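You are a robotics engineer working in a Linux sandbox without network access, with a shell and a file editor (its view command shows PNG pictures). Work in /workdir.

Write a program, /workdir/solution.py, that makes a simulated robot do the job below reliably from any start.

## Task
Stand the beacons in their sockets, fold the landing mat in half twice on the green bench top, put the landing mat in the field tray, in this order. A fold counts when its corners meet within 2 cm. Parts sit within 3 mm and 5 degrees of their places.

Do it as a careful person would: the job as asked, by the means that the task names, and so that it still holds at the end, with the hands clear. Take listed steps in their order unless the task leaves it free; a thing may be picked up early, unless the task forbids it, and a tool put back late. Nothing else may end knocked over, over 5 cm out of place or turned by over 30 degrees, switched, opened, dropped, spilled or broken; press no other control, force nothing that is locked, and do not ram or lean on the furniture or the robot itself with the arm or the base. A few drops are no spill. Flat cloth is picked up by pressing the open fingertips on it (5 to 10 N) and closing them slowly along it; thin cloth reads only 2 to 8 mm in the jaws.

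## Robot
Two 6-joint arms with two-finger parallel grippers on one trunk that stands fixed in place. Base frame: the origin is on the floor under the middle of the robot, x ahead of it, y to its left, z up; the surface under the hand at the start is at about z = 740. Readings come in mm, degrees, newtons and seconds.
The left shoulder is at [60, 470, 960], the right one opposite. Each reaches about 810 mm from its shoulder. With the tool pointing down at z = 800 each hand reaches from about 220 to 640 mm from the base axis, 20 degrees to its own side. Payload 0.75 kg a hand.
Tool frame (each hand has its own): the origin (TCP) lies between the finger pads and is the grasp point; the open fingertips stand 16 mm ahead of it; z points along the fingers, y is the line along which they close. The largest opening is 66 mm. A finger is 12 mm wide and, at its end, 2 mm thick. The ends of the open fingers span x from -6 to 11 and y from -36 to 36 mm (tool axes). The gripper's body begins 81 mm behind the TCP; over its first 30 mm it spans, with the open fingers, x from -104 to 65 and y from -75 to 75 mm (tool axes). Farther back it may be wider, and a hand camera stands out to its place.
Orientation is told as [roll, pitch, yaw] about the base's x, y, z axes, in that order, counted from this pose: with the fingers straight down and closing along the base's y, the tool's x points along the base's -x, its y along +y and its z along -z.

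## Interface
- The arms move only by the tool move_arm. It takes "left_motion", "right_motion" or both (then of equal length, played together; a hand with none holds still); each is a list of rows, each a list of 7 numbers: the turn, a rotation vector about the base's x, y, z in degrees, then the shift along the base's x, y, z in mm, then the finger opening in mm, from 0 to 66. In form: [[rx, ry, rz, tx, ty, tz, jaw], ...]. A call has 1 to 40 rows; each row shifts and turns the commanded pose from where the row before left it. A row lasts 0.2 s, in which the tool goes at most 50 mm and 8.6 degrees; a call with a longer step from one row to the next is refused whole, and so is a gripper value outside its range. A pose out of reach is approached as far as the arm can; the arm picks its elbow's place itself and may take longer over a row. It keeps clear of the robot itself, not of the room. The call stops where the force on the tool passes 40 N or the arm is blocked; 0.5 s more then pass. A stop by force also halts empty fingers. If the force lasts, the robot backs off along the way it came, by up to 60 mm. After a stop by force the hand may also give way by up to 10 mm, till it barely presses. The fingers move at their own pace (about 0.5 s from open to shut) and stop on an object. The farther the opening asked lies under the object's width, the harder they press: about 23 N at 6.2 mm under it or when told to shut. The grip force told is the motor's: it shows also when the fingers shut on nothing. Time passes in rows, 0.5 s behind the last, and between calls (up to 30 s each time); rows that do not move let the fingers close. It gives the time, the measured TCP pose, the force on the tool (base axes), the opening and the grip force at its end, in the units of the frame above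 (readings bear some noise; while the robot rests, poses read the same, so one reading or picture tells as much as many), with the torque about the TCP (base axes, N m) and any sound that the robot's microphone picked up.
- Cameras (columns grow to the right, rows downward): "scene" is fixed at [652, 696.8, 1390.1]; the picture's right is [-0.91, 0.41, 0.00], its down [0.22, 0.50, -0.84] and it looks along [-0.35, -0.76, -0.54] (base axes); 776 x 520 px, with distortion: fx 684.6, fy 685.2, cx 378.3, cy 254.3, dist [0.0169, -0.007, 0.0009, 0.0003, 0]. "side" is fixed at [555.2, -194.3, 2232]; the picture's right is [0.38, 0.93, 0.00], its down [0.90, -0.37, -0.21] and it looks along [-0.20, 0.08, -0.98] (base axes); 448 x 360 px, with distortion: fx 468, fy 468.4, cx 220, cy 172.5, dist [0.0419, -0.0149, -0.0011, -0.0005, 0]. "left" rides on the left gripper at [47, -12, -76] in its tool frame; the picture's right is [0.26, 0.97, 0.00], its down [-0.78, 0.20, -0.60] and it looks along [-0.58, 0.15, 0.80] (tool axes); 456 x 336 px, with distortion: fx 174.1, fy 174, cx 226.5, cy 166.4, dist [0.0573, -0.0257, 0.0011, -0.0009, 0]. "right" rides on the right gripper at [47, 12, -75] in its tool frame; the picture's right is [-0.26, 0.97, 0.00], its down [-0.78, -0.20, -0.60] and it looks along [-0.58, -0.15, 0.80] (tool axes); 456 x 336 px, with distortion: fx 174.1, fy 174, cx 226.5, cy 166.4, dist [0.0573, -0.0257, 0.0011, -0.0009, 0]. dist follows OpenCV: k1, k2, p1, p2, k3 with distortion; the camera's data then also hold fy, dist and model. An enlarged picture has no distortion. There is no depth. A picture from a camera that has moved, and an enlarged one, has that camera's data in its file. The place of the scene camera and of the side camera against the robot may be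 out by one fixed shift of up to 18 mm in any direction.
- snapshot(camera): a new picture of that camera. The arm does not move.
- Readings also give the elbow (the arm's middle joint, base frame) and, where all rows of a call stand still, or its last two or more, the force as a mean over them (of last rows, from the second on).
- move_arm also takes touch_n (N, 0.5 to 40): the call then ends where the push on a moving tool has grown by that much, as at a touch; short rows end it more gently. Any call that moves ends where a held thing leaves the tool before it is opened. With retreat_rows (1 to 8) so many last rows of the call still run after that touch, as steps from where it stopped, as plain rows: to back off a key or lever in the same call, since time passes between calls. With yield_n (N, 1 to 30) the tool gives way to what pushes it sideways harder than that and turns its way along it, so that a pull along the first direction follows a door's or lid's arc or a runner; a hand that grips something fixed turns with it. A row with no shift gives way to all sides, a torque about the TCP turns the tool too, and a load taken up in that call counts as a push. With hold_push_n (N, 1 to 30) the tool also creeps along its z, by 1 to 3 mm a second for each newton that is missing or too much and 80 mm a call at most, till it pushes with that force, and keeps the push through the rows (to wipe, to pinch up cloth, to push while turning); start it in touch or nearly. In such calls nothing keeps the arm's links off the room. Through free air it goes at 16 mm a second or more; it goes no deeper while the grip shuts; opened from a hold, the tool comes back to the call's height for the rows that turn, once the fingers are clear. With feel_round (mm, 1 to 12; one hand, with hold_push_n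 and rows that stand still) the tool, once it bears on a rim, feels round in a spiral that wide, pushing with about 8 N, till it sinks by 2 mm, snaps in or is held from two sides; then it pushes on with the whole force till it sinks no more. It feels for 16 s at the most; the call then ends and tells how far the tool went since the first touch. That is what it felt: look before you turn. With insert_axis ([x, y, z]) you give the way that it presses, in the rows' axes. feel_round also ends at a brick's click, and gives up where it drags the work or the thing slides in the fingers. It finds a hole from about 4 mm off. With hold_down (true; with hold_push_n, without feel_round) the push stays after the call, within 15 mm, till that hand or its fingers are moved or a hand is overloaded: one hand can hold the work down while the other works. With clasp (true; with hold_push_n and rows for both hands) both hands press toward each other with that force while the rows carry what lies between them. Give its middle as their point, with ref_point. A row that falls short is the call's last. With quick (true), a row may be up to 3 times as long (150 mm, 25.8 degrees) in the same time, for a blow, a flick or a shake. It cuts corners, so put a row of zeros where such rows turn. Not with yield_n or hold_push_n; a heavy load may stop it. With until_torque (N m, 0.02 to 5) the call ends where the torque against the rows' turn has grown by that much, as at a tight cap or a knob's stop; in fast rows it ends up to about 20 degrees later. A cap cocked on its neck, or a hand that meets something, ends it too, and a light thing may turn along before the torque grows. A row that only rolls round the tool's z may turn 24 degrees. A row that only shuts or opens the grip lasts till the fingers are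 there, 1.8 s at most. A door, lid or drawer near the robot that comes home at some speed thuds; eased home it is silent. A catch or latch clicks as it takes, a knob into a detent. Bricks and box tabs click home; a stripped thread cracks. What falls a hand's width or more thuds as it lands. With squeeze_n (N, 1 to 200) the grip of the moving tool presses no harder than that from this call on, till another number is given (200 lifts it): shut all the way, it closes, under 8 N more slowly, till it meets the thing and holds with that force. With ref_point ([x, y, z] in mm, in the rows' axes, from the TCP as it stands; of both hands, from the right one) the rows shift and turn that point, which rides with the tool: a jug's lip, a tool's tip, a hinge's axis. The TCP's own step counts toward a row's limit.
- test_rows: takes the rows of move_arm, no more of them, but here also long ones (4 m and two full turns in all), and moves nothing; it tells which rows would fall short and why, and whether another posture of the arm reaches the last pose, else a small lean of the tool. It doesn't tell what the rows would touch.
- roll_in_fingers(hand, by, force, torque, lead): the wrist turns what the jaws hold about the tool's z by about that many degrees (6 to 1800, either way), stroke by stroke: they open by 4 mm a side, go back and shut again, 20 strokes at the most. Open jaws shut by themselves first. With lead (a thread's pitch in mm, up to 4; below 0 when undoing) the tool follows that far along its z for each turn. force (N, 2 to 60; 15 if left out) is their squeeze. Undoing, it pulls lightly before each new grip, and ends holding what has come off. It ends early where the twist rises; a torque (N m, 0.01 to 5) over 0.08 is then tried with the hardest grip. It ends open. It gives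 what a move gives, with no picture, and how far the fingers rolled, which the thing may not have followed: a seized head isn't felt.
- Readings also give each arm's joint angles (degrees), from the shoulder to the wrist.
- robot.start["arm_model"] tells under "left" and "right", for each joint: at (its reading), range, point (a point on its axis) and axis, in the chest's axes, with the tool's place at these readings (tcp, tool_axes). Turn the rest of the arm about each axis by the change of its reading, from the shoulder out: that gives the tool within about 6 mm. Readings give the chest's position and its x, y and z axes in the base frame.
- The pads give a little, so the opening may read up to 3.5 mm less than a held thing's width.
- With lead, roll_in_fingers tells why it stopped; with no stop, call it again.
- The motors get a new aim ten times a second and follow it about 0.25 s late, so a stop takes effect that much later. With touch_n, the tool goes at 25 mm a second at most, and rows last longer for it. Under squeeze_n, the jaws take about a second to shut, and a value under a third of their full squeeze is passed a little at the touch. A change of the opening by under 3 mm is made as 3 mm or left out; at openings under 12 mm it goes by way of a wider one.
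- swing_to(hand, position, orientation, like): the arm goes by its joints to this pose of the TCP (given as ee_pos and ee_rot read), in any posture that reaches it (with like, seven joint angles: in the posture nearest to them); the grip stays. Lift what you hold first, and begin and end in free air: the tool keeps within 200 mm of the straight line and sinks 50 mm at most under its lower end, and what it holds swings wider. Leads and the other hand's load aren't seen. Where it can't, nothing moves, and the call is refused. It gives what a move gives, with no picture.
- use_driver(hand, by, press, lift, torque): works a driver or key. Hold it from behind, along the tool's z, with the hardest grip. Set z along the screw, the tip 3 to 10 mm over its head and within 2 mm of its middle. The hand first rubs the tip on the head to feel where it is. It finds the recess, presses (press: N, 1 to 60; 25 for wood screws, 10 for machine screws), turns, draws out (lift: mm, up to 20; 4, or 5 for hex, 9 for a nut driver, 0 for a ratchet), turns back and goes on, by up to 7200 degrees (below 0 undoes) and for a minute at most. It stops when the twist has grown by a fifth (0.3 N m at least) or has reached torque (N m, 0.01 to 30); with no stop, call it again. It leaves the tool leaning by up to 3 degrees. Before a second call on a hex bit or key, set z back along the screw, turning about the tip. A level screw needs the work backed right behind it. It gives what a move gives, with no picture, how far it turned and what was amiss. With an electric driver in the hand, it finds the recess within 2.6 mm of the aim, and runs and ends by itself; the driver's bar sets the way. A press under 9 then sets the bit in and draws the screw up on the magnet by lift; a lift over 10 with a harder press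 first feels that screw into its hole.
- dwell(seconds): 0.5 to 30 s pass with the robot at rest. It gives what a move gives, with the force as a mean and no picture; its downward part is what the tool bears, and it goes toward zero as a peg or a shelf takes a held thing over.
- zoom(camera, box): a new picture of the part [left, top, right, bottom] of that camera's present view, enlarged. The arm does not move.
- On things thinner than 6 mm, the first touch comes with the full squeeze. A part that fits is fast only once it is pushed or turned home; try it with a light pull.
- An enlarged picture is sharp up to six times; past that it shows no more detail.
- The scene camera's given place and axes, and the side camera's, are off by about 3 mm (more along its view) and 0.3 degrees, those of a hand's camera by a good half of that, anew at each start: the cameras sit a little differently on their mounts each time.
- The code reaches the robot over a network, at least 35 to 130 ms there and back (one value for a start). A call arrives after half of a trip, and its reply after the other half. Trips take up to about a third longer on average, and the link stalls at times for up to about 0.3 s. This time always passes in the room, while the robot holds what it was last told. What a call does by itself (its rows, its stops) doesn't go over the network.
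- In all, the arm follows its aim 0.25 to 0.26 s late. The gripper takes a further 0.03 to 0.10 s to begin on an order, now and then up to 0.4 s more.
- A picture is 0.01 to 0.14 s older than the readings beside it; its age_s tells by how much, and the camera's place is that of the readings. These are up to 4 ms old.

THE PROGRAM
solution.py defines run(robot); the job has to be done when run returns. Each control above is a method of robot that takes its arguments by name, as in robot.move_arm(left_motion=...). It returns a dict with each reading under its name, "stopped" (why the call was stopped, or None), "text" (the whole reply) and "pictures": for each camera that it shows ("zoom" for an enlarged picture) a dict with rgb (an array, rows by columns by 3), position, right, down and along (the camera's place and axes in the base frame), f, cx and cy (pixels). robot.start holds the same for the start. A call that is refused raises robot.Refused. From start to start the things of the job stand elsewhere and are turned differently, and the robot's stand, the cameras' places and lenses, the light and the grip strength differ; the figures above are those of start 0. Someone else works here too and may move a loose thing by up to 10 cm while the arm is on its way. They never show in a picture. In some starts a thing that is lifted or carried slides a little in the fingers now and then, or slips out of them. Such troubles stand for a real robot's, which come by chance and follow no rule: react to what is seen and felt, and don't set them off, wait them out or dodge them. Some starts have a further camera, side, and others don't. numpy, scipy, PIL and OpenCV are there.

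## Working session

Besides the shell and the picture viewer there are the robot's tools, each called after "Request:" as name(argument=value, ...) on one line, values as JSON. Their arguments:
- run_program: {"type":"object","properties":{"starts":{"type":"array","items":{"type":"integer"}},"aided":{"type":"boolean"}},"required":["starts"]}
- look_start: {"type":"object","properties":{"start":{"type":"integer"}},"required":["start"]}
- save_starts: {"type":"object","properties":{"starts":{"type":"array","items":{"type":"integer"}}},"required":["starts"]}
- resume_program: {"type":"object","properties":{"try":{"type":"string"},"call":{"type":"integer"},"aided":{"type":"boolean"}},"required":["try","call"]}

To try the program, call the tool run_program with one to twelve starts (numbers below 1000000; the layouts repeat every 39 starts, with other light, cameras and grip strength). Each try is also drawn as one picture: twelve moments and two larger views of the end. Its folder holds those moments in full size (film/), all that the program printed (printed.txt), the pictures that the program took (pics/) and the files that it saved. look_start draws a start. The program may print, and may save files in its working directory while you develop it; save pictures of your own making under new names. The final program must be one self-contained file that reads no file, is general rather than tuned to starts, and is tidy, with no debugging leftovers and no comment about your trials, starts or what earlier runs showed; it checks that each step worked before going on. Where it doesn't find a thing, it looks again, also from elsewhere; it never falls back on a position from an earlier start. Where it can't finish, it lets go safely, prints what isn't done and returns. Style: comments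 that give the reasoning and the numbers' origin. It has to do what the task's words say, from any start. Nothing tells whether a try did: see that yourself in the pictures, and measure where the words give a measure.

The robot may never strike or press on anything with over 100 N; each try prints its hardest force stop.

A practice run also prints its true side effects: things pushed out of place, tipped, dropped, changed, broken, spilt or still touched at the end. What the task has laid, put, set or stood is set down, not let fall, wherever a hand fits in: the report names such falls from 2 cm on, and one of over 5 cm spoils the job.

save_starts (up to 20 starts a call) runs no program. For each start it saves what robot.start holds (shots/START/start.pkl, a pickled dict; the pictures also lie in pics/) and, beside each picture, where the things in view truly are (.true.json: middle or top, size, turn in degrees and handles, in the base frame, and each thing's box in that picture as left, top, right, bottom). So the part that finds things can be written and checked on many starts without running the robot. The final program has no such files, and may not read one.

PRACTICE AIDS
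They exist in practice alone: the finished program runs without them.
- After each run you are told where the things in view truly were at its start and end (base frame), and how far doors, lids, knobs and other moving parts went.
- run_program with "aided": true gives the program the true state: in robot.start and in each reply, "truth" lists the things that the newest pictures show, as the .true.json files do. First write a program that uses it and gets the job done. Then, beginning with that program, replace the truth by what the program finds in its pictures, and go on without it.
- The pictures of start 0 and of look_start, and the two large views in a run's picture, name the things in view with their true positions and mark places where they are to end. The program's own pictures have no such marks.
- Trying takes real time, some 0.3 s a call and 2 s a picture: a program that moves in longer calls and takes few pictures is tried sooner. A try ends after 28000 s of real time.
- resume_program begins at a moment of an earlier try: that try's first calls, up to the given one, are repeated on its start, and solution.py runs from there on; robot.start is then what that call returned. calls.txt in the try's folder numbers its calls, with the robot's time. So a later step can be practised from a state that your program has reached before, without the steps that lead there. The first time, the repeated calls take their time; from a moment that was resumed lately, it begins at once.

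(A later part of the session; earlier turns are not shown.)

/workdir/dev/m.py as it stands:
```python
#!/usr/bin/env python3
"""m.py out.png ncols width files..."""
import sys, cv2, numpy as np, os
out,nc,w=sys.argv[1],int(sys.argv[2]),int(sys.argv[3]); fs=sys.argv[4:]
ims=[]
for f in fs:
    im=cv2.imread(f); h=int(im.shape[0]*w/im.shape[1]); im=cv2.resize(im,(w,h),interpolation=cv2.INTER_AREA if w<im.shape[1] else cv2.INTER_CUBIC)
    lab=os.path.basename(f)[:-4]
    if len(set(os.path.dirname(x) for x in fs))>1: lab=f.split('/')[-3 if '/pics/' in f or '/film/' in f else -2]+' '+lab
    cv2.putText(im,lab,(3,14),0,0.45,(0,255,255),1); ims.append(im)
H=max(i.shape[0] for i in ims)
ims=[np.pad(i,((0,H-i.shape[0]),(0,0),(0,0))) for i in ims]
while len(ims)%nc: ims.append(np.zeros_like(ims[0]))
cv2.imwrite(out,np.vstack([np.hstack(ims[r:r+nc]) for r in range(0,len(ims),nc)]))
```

View /workdir/view/a.png

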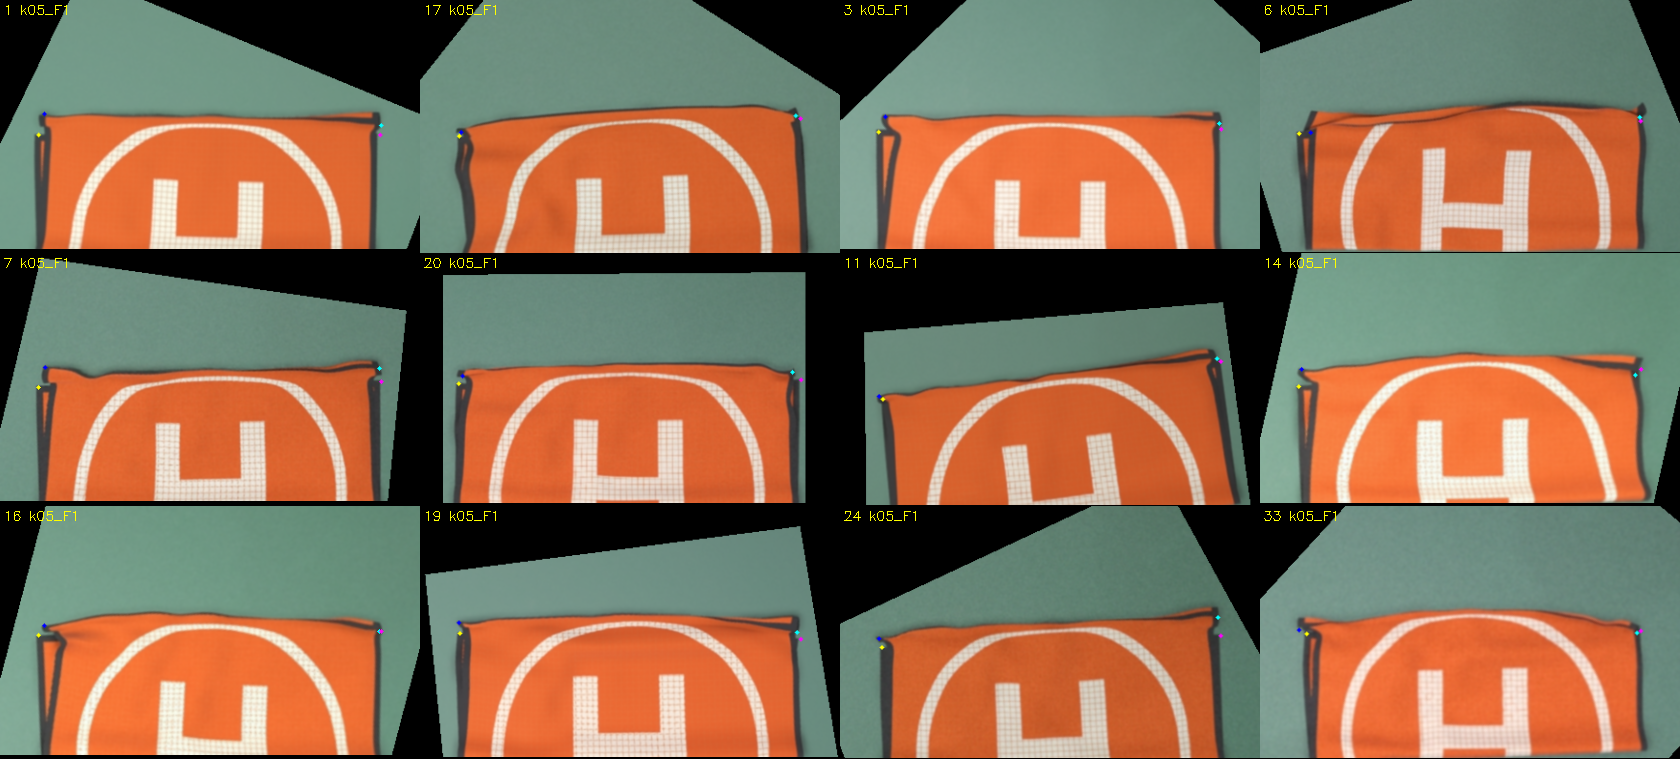

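```bash
cd /workdir && python3 dev/kv.py 4 420 p0 runs/024_start{1,17,3,6,7,20,11,14,16,19,24,33}/k*_F2.pkl; for s in 1 17 3 6 7 20 11 14 16 19 24 33; do echo "== $s"; grep -E "^(F1|MID70|HANG2|LAID2|F2|SPINE|HANG3|CARRIED) \[" runs/024_start$s/log.txt | sed 's/, /,/g' | cut -c1-200; done
```

```text
== 1
F1 [[499,104,5],[486,-248,7],[476,-247,0],[477,110,0]] tips [[237,621,301],[239,-624,315]] far 356 open 0.47
MID70 [[493,49,2],[493,-189,4],[487,-190,0],[468,57,0]] tips [[377,-75,66],[474,-71,72]] far 247 open 0.31
HANG2 [[491,107,63],[481,72,51],[508,79,54],[493,87,49]] tips [[380,68,182],[475,77,183]] far 17 open 0.1
LAID2 [[472,35,3],[457,11,0],[464,25,0],[448,37,4]] tips [[380,-106,38],[472,-105,24]] far 20 open 0.19
F2 [[479,29,2],[454,9,0],[468,20,0],[451,32,1]] tips [[239,613,324],[243,-618,320]] far 20 open 0.2
SPINE [[488,7,2],[448,-9,0],[471,-3,0],[452,13,0]] tips [[238,615,327],[421,-100,18]] far 24 open 0.17
CARRIED [[480,-389,8],[456,-406,4],[477,-406,5],[460,-389,16]] tips [[238,615,327],[421,-511,16]] far 26 open 0.18
== 17
F1 [[446,111,9],[463,-235,4],[460,-240,0],[442,113,0]] tips [[243,620,317],[240,-619,308]] far 352 open 0.45
MID70 [[447,49,10],[457,-175,6],[455,-187,0],[440,47,2]] tips [[349,-77,73],[448,-69,68]] far 233 open 0.28
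HANG2 [[468,92,56],[455,63,65],[463,78,51],[456,86,50]] tips [[350,73,179],[449,80,184]] far 10 open 0.06
LAID2 [[453,34,9],[440,3,0],[446,14,8],[438,25,14]] tips [[348,-109,29],[443,-113,3]] far 14 open 0.18
F2 [[448,35,10],[440,2,0],[444,15,4],[437,27,7]] tips [[237,614,328],[239,-618,318]] far 14 open 0.19
SPINE [[442,10,6],[425,-24,0],[431,-10,3],[439,0,1]] tips [[236,617,330],[401,-95,17]] far 12 open 0.15
CARRIED [[451,-396,22],[453,-437,4],[460,-424,10],[462,-415,10]] tips [[236,617,330],[420,-506,17]] far 9 open 0.15
== 3
F1 [[479,114,0],[471,-236,9],[465,-238,0],[463,121,0]] tips [[243,620,317],[241,-616,312]] far 358 open 0.46
MID70 [[474,51,0],[465,-174,5],[467,-177,0],[453,56,0]] tips [[359,-68,71],[455,-59,69]] far 234 open 0.3
HANG2 [[463,-131,41],[429,-184,33],[439,-163,31],[440,-160,35]] tips [[364,-169,190],[457,-163,170]] far 5 open 0.07
LAID2 [[506,-66,3],[441,-103,10],[462,-100,0],[463,-89,0]] tips [[355,25,5],[450,24,33]] far 11 open 0.18
F2 [[506,-66,3],[451,-101,11],[462,-100,0],[463,-90,0]] tips [[239,612,320],[242,-616,325]] far 10 open 0.19
SPINE [[503,-52,2],[447,-78,10],[458,-81,0],[458,-70,0]] tips [[238,615,321],[411,25,20]] far 11 open 0.16
HANG3 [[458,-553,55],[432,-592,83],[442,-581,71],[435,-563,76]] tips [[238,615,321],[425,-540,182]] far 20 open 0.09
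CARRIED [[450,-501,4],[435,-506,17],[449,-511,14],[446,-500,8]] tips [[238,615,321],[425,-392,15]] far 12 open 0.14
== 6
F1 [[427,102,2],[444,-238,13],[440,-239,0],[426,114,0]] tips [[246,615,316],[242,-621,306]] far 353 open 0.42
MID70 [[427,47,0],[459,-183,15],[451,-180,0],[426,55,0]] tips [[324,-73,68],[434,-69,70]] far 236 open 0.28
HANG2 [[412,-140,44],[424,-188,46],[424,-173,47],[395,-151,36]] tips [[328,-167,187],[436,-158,176]] far 38 open 0.07
LAID2 [[430,-93,1],[422,-119,16],[422,-111,0],[410,-103,0]] tips [[316,24,5],[431,18,24]] far 14 open 0.17
F2 [[430,-93,1],[423,-114,15],[422,-112,0],[408,-106,0]] tips [[240,614,313],[239,-617,323]] far 15 open 0.18
SPINE [[429,-79,0],[421,-89,14],[418,-89,0],[408,-85,0]] tips [[238,617,316],[381,19,19]] far 10 open 0.15
HANG3 [[418,-554,38],[440,-581,56],[435,-564,51],[414,-556,59]] tips [[238,617,316],[415,-538,158]] far 23 open 0.09
CARRIED [[431,-492,4],[463,-492,18],[445,-489,16],[435,-468,6]] tips [[238,617,316],[416,-378,16]] far 25 open 0.13
== 7
F1 [[476,105,3],[474,-246,12],[460,-248,0],[455,112,0]] tips [[240,617,322],[241,-619,316]] far 359 open 0.47
MID70 [[458,62,3],[487,-188,9],[463,-203,0],[443,65,0]] tips [[364,-71,67],[449,-66,69]] far 269 open 0.32
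HANG2 [[469,110,46],[480,72,45],[370,-7,0],[357,39,0]] tips [[368,65,182],[455,77,188]] far 47 open 0.12
LAID2 [[430,32,0],[421,15,5],[368,-8,0],[340,46,8]] tips [[370,-106,29],[441,-108,9]] far 61 open 0.2
F2 [[440,33,0],[427,17,6],[369,-7,0],[335,52,7]] tips [[237,616,317],[243,-614,316]] far 68 open 0.22
== 20
F1 [[444,107,11],[448,-238,14],[440,-247,0],[436,111,0]] tips [[241,619,316],[243,-623,313]] far 357 open 0.46
MID70 [[451,38,4],[463,-177,13],[438,-217,0],[431,56,1]] tips [[347,-75,71],[435,-67,70]] far 272 open 0.3
HANG2 [[437,105,59],[444,58,45],[368,10,0],[380,83,0]] tips [[350,70,181],[439,81,189]] far 74 open 0.11
LAID2 [[427,16,8],[393,-4,0],[362,15,1],[361,68,39]] tips [[350,-107,27],[429,-114,0]] far 65 open 0.19
F2 [[437,21,7],[394,-4,0],[355,14,2],[350,77,25]] tips [[237,617,320],[242,-616,316]] far 67 open 0.21
== 11
F1 [[474,114,1],[514,-235,8],[511,-239,0],[471,110,0]] tips [[237,619,320],[244,-620,315]] far 352 open 0.46
MID70 [[467,47,0],[505,-178,2],[509,-181,0],[458,37,0]] tips [[373,-79,77],[472,-68,74]] far 223 open 0.29
HANG2 [[457,-164,37],[457,-206,36],[482,-184,29],[448,-170,46]] tips [[376,-165,188],[475,-161,172]] far 40 open 0.09
LAID2 [[488,-77,15],[447,-117,22],[473,-117,0],[464,-93,6]] tips [[365,21,1],[468,18,35]] far 26 open 0.17
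F2 [[488,-77,12],[452,-118,11],[483,-119,0],[464,-96,0]] tips [[237,614,320],[239,-613,325]] far 29 open 0.19
SPINE [[493,-54,10],[443,-95,6],[488,-95,0],[465,-71,0]] tips [[237,616,322],[447,14,15]] far 33 open 0.16
HANG3 [[430,-518,93],[420,-589,92],[423,-551,62],[419,-545,102]] tips [[237,616,322],[454,-538,187]] far 40 open 0.08
CARRIED [[428,-432,5],[433,-487,23],[464,-482,4],[435,-458,7]] tips [[237,617,322],[450,-377,15]] far 37 open 0.13
== 14
F1 [[460,111,0],[455,-237,12],[461,-243,0],[442,114,4]] tips [[243,618,315],[245,-618,311]] far 357 open 0.45
MID70 [[457,49,0],[469,-186,9],[469,-190,0],[433,55,0]] tips [[357,-81,73],[458,-68,75]] far 248 open 0.3
HANG2 [[453,-150,39],[408,-201,45],[444,-164,27],[439,-159,26]] tips [[358,-166,186],[457,-162,172]] far 7 open 0.08
LAID2 [[489,-84,0],[411,-110,34],[451,-118,0],[445,-110,0]] tips [[350,24,5],[452,20,33]] far 10 open 0.17
F2 [[490,-83,1],[418,-110,28],[454,-118,0],[450,-109,0]] tips [[236,617,315],[242,-617,329]] far 9 open 0.18
== 16
F1 [[488,99,0],[483,-252,7],[483,-254,0],[478,105,1]] tips [[239,621,298],[240,-622,314]] far 358 open 0.46
MID70 [[486,38,0],[491,-204,3],[499,-196,0],[470,41,2]] tips [[378,-89,69],[478,-80,70]] far 238 open 0.32
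HANG2 [[499,103,48],[471,56,40],[481,65,43],[472,79,40]] tips [[380,67,185],[482,74,184]] far 16 open 0.07
LAID2 [[481,30,1],[450,14,1],[463,0,20],[449,18,3]] tips [[381,-103,33],[475,-105,25]] far 27 open 0.18
F2 [[483,32,2],[449,13,1],[465,0,18],[449,20,2]] tips [[237,616,322],[240,-616,322]] far 29 open 0.19
SPINE [[483,10,5],[452,-14,1],[473,-15,12],[458,-3,4]] tips [[236,619,325],[421,-105,19]] far 20 open 0.17
CARRIED [[480,-391,16],[449,-413,4],[484,-413,9],[471,-399,10]] tips [[236,619,325],[425,-510,16]] far 18 open 0.16
== 19
F1 [[483,116,2],[473,-234,10],[466,-238,0],[472,115,0]] tips [[243,618,319],[242,-616,311]] far 353 open 0.45
MID70 [[492,50,0],[480,-168,9],[472,-175,0],[477,53,0]] tips [[376,-68,74],[465,-56,74]] far 228 open 0.27
HANG2 [[498,85,58],[456,43,58],[475,49,49],[484,60,50]] tips [[377,71,178],[466,78,184]] far 14 open 0.08
LAID2 [[486,36,0],[444,6,1],[457,18,7],[468,36,0]] tips [[376,-99,37],[460,-103,22]] far 22 open 0.17
F2 [[497,31,0],[445,5,0],[454,24,0],[469,36,0]] tips [[232,611,322],[241,-616,322]] far 19 open 0.18
SPINE [[495,11,0],[444,-11,0],[447,14,0],[467,15,0]] tips [[232,614,324],[420,-88,17]] far 20 open 0.16
CARRIED [[481,-390,7],[420,-420,4],[438,-400,4],[458,-394,6]] tips [[232,614,324],[426,-502,15]] far 20 open 0.16
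== 24
F1 [[477,116,10],[500,-235,10],[481,-238,0],[468,113,0]] tips [[240,621,322],[241,-620,314]] far 351 open 0.48
MID70 [[495,45,8],[474,-190,10],[457,-201,0],[476,42,2]] tips [[386,-73,73],[465,-64,73]] far 243 open 0.3
HANG2 [[457,-111,45],[433,-228,49],[434,-183,34],[449,-128,48]] tips [[385,-168,188],[464,-163,172]] far 58 open 0.1
LAID2 [[519,-60,0],[426,-101,47],[461,-119,26],[476,-94,0]] tips [[378,24,1],[458,20,32]] far 39 open 0.17
F2 [[525,-56,0],[432,-109,31],[458,-124,10],[477,-98,0]] tips [[238,616,319],[243,-615,329]] far 33 open 0.2
== 33
F1 [[450,111,7],[446,-238,5],[448,-242,0],[446,103,0]] tips [[242,616,319],[243,-618,310]] far 345 open 0.43
MID70 [[472,24,2],[451,-187,8],[454,-191,0],[454,18,0]] tips [[358,-89,70],[455,-80,76]] far 209 open 0.26
HANG2 [[443,-147,43],[395,-194,56],[409,-177,45],[434,-187,49]] tips [[363,-168,191],[454,-161,171]] far 27 open 0.07
LAID2 [[471,-80,17],[415,-104,9],[429,-103,1],[457,-80,2]] tips [[354,22,6],[449,20,32]] far 36 open 0.17
F2 [[478,-80,14],[420,-105,9],[432,-104,0],[458,-83,1]] tips [[238,614,318],[242,-616,328]] far 33 open 0.18
SPINE [[468,-70,15],[410,-83,5],[427,-84,1],[449,-71,10]] tips [[238,616,319],[393,16,15]] far 27 open 0.15
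HANG3 [[411,-559,71],[408,-597,96],[418,-563,80],[441,-564,80]] tips [[238,616,319],[431,-542,184]] far 23 open 0.08
CARRIED [[428,-501,17],[430,-495,22],[441,-497,17],[459,-491,22]] tips [[238,616,319],[431,-389,15]] far 19 open 0.13
```

View /workdir/view/a.png

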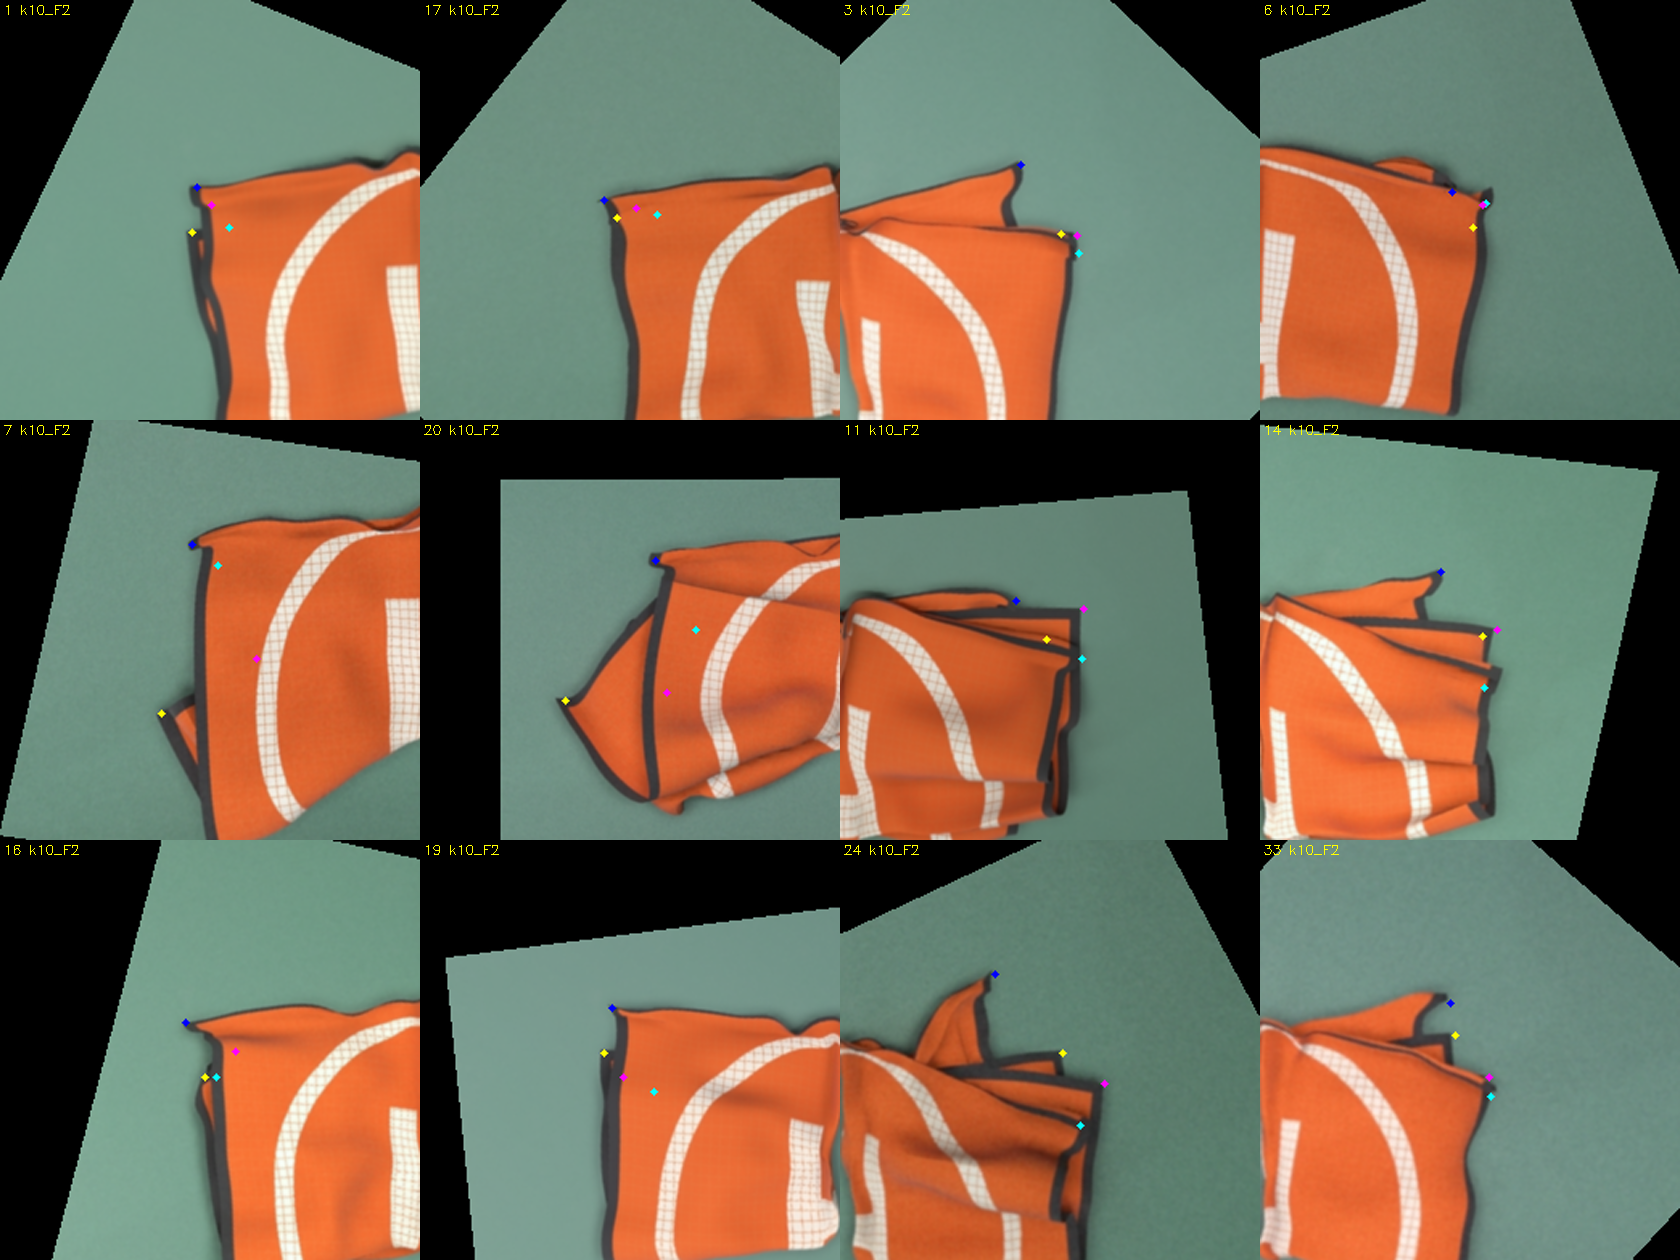

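```bash
cd /workdir && ls runs | sed 's/_start.*//' | sort | uniq -c && ls dev
```

```text
      1 004
      1 005
      1 006
      1 007
      2 008
      1 009
      4 010
      4 011
      1 012
      8 013
     12 014
     10 015
     12 016
     12 017
     12 018
     12 019
     12 020
      3 021
      2 022
     12 023
     12 024
after.py
base0.py
c0.py
c1.py
cam.py
camerr.py
col.py
e1.py
e10.py
e11.py
e12.py
e13.py
e14.py
e15.py
e16.py
e17.py
e2.py
e3.py
e4.py
e5.py
e6.py
e7.py
e8.py
e9.py
h.py
kin.py
kv.py
last.sh
lib.py
m.py
mock.py
mont.py
old_60.py
pio.py
search.py
study.py
summ.py
t_b.py
t_kit.py
t_ly.py
t_ly2.py
t_mat.py
t_tray.py
vis0.py
wb.py
```

```bash
cd /workdir && python3 dev/kv.py 4 456 2 runs/024_start{1,17,3,6}/k*_HANG2.pkl && cp view/a.png view/b.png && python3 dev/kv.py 4 456 1 runs/024_start{1,17,3,6,16,19,11,33}/k*_HANG2.pkl && python3 dev/m.py view/c.png 1 1824 view/b.png view/a.png
```

```text
(no output)
```

View /workdir/view/c.png

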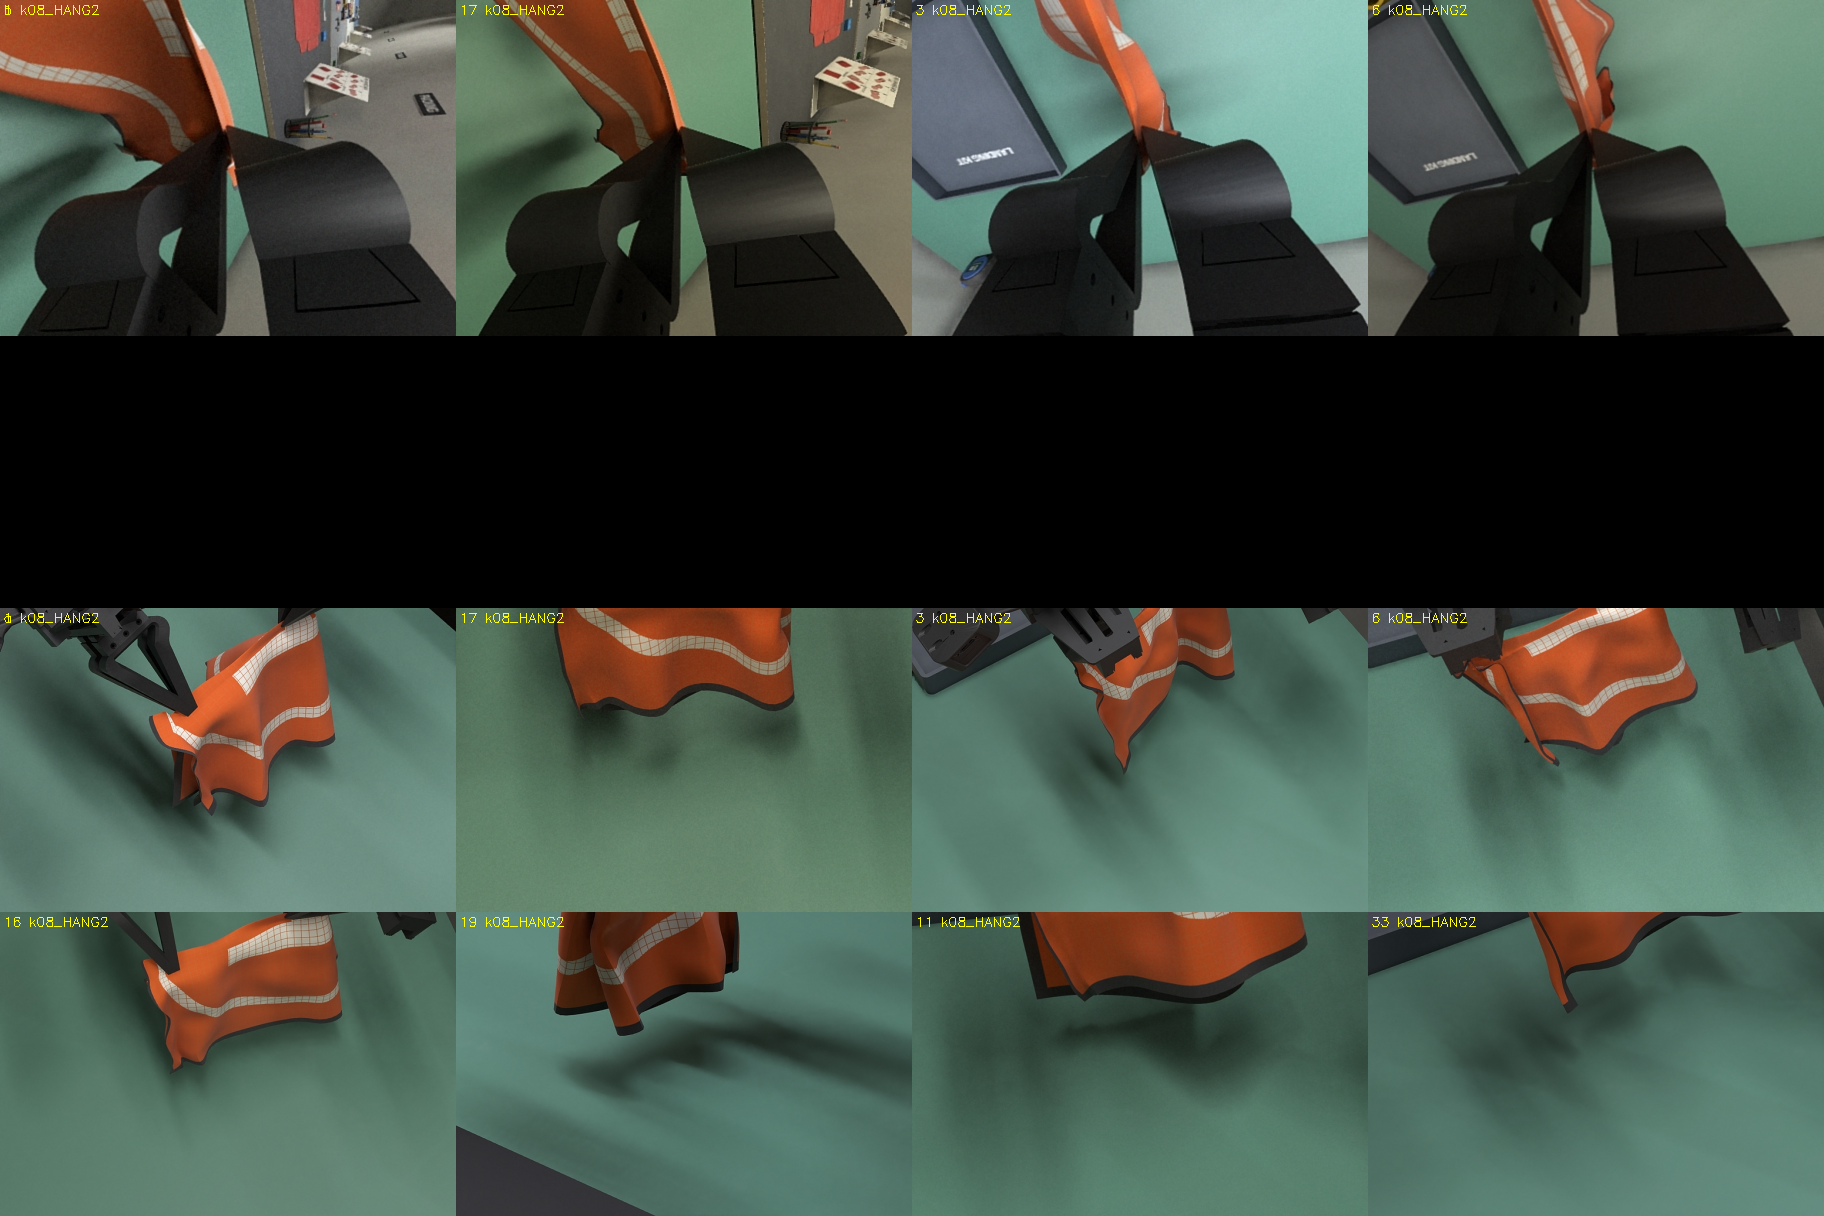

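```bash
cd /workdir && grep -n -i -A22 "def gather" dev/c1.py dev/e14.py dev/e12.py dev/e13.py | cut -c1-220 | head -70; grep -i -h -E "^gath|^fold2|^end" runs/0{17,18,19,20}_start*/log.txt | sed 's/, /,/g' | cut -c1-200 | head -30
```

```text
FOLD2 [[359,51,0],[476,-5,4],[344,19,21],[349,30,0]] spread 135 rel tips [[122,-38,-5],[-9,-14,12]]
GATHER [0.2,-1.0] jaws 60 o 1.9 [[362,66,0],[475,20,3],[345,29,19],[352,36,0]] spread 131
GATHER [1.0,0.2] jaws 60 o 2.2 [[346,50,5],[458,11,3],[359,11,21],[356,31,1]] spread 119
END [[364,-428,21],[438,-469,7],[385,-451,29],[372,-447,4]] spread 86 tray [422,-455]
FOLD2 [[340,36,3],[459,-3,2],[339,16,20],[331,13,0]] spread 129 rel tips [[102,-25,-6],[-17,-6,12]]
GATHER [1.0,0.2] jaws 60 o 2.9 [[339,34,14],[441,-9,1],[330,-5,22],[332,9,0]] spread 113
GATHER [0.2,-1.0] jaws 60 o 4.0 [[331,39,10],[434,9,1],[325,0,16],[333,10,0]] spread 110
FOLD2 [[382,38,7],[516,86,7],[394,26,28],[370,29,9]] spread 157 rel tips [[94,48,-8],[-28,-13,13]]
GATHER [1.0,0.2] jaws 60 o 1.9 [[387,46,1],[492,81,6],[373,38,29],[386,39,0]] spread 129
GATHER [0.2,-1.0] jaws 38 o 1.9 [[384,48,1],[497,69,5],[373,45,29],[386,39,0]] spread 129
END [[372,-425,4],[491,-385,4],[370,-422,34],[388,-430,6]] spread 130 tray [426,-444]
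FOLD2 [[410,83,1],[404,68,10],[378,70,25],[360,72,0]] spread 51 rel tips [[-2,6,-9],[-28,8,6]]
GATHER [0.3,-0.9] jaws 36 o 8.6 [[405,86,2],[397,72,7],[371,81,15],[350,73,0]] spread 57
GATHER [0.9,0.3] jaws 60 o 2.2 [[379,80,1],[381,75,6],[358,80,19],[362,81,4]] spread 28
END [[419,-430,7],[425,-443,13],[420,-446,31],[397,-428,13]] spread 34 tray [424,-502]
FOLD2 [[334,-22,3],[489,-27,5],[353,-18,27],[337,12,29]] spread 159 rel tips [[117,-15,-4],[-19,-6,18]]
GATHER [1.0,-0.0] jaws 60 o 2.2 [[345,-13,1],[466,-25,5],[397,-15,20],[317,3,6]] spread 152
GATHER [-0.0,-1.0] jaws 45 o 0.0 [[344,-12,1],[466,-25,5],[397,-14,21],[317,3,6]] spread 152
END [[348,-492,6],[462,-496,7],[395,-492,14],[335,-477,4]] spread 128 tray [426,-500]
FOLD2 [[387,2,21],[415,-10,26],[531,-58,0],[382,7,20]] spread 164 rel tips [[-7,-16,10],[109,-64,-16]]
GATHER [0.0,-1.0] jaws 60 o 0.0 [[387,2,20],[415,-10,26],[531,-58,0],[382,6,20]] spread 163
GATHER [1.0,0.0] jaws 60 o 0.0 [[387,2,20],[426,-19,25],[530,-58,0],[382,6,20]] spread 162
FOLD2 [[-3,15,0],[-29,-27,17],[21,13,7],[10,-1,0]] at [421,54] spread 65 flat 64 open 0.17
GATHER out [1.0,-0.0] jaws 64 lean 0 to 0.0 o 1.9
GATHER out [0.0,1.0] jaws 64 lean 0 to 0.0 o 18.4
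GATHER out [1.0,-0.0] jaws 64 lean 0 to 0.0 o 3.2
END [[7,-11,1],[-15,-22,5],[5,3,4],[3,29,2]] at [443,-456] spread 54 flat 54 open 0.09
FOLD2 [[-6,11,1],[1,-15,21],[2,-7,22],[4,11,0]] at [480,60] spread 34 flat 27 open 0.16
GATHER out [0.1,1.0] jaws 40 lean 5 to 12.0 o 11.2
GATHER out [1.0,-0.1] jaws 46 lean 5 to 12.0 o 10.8
```

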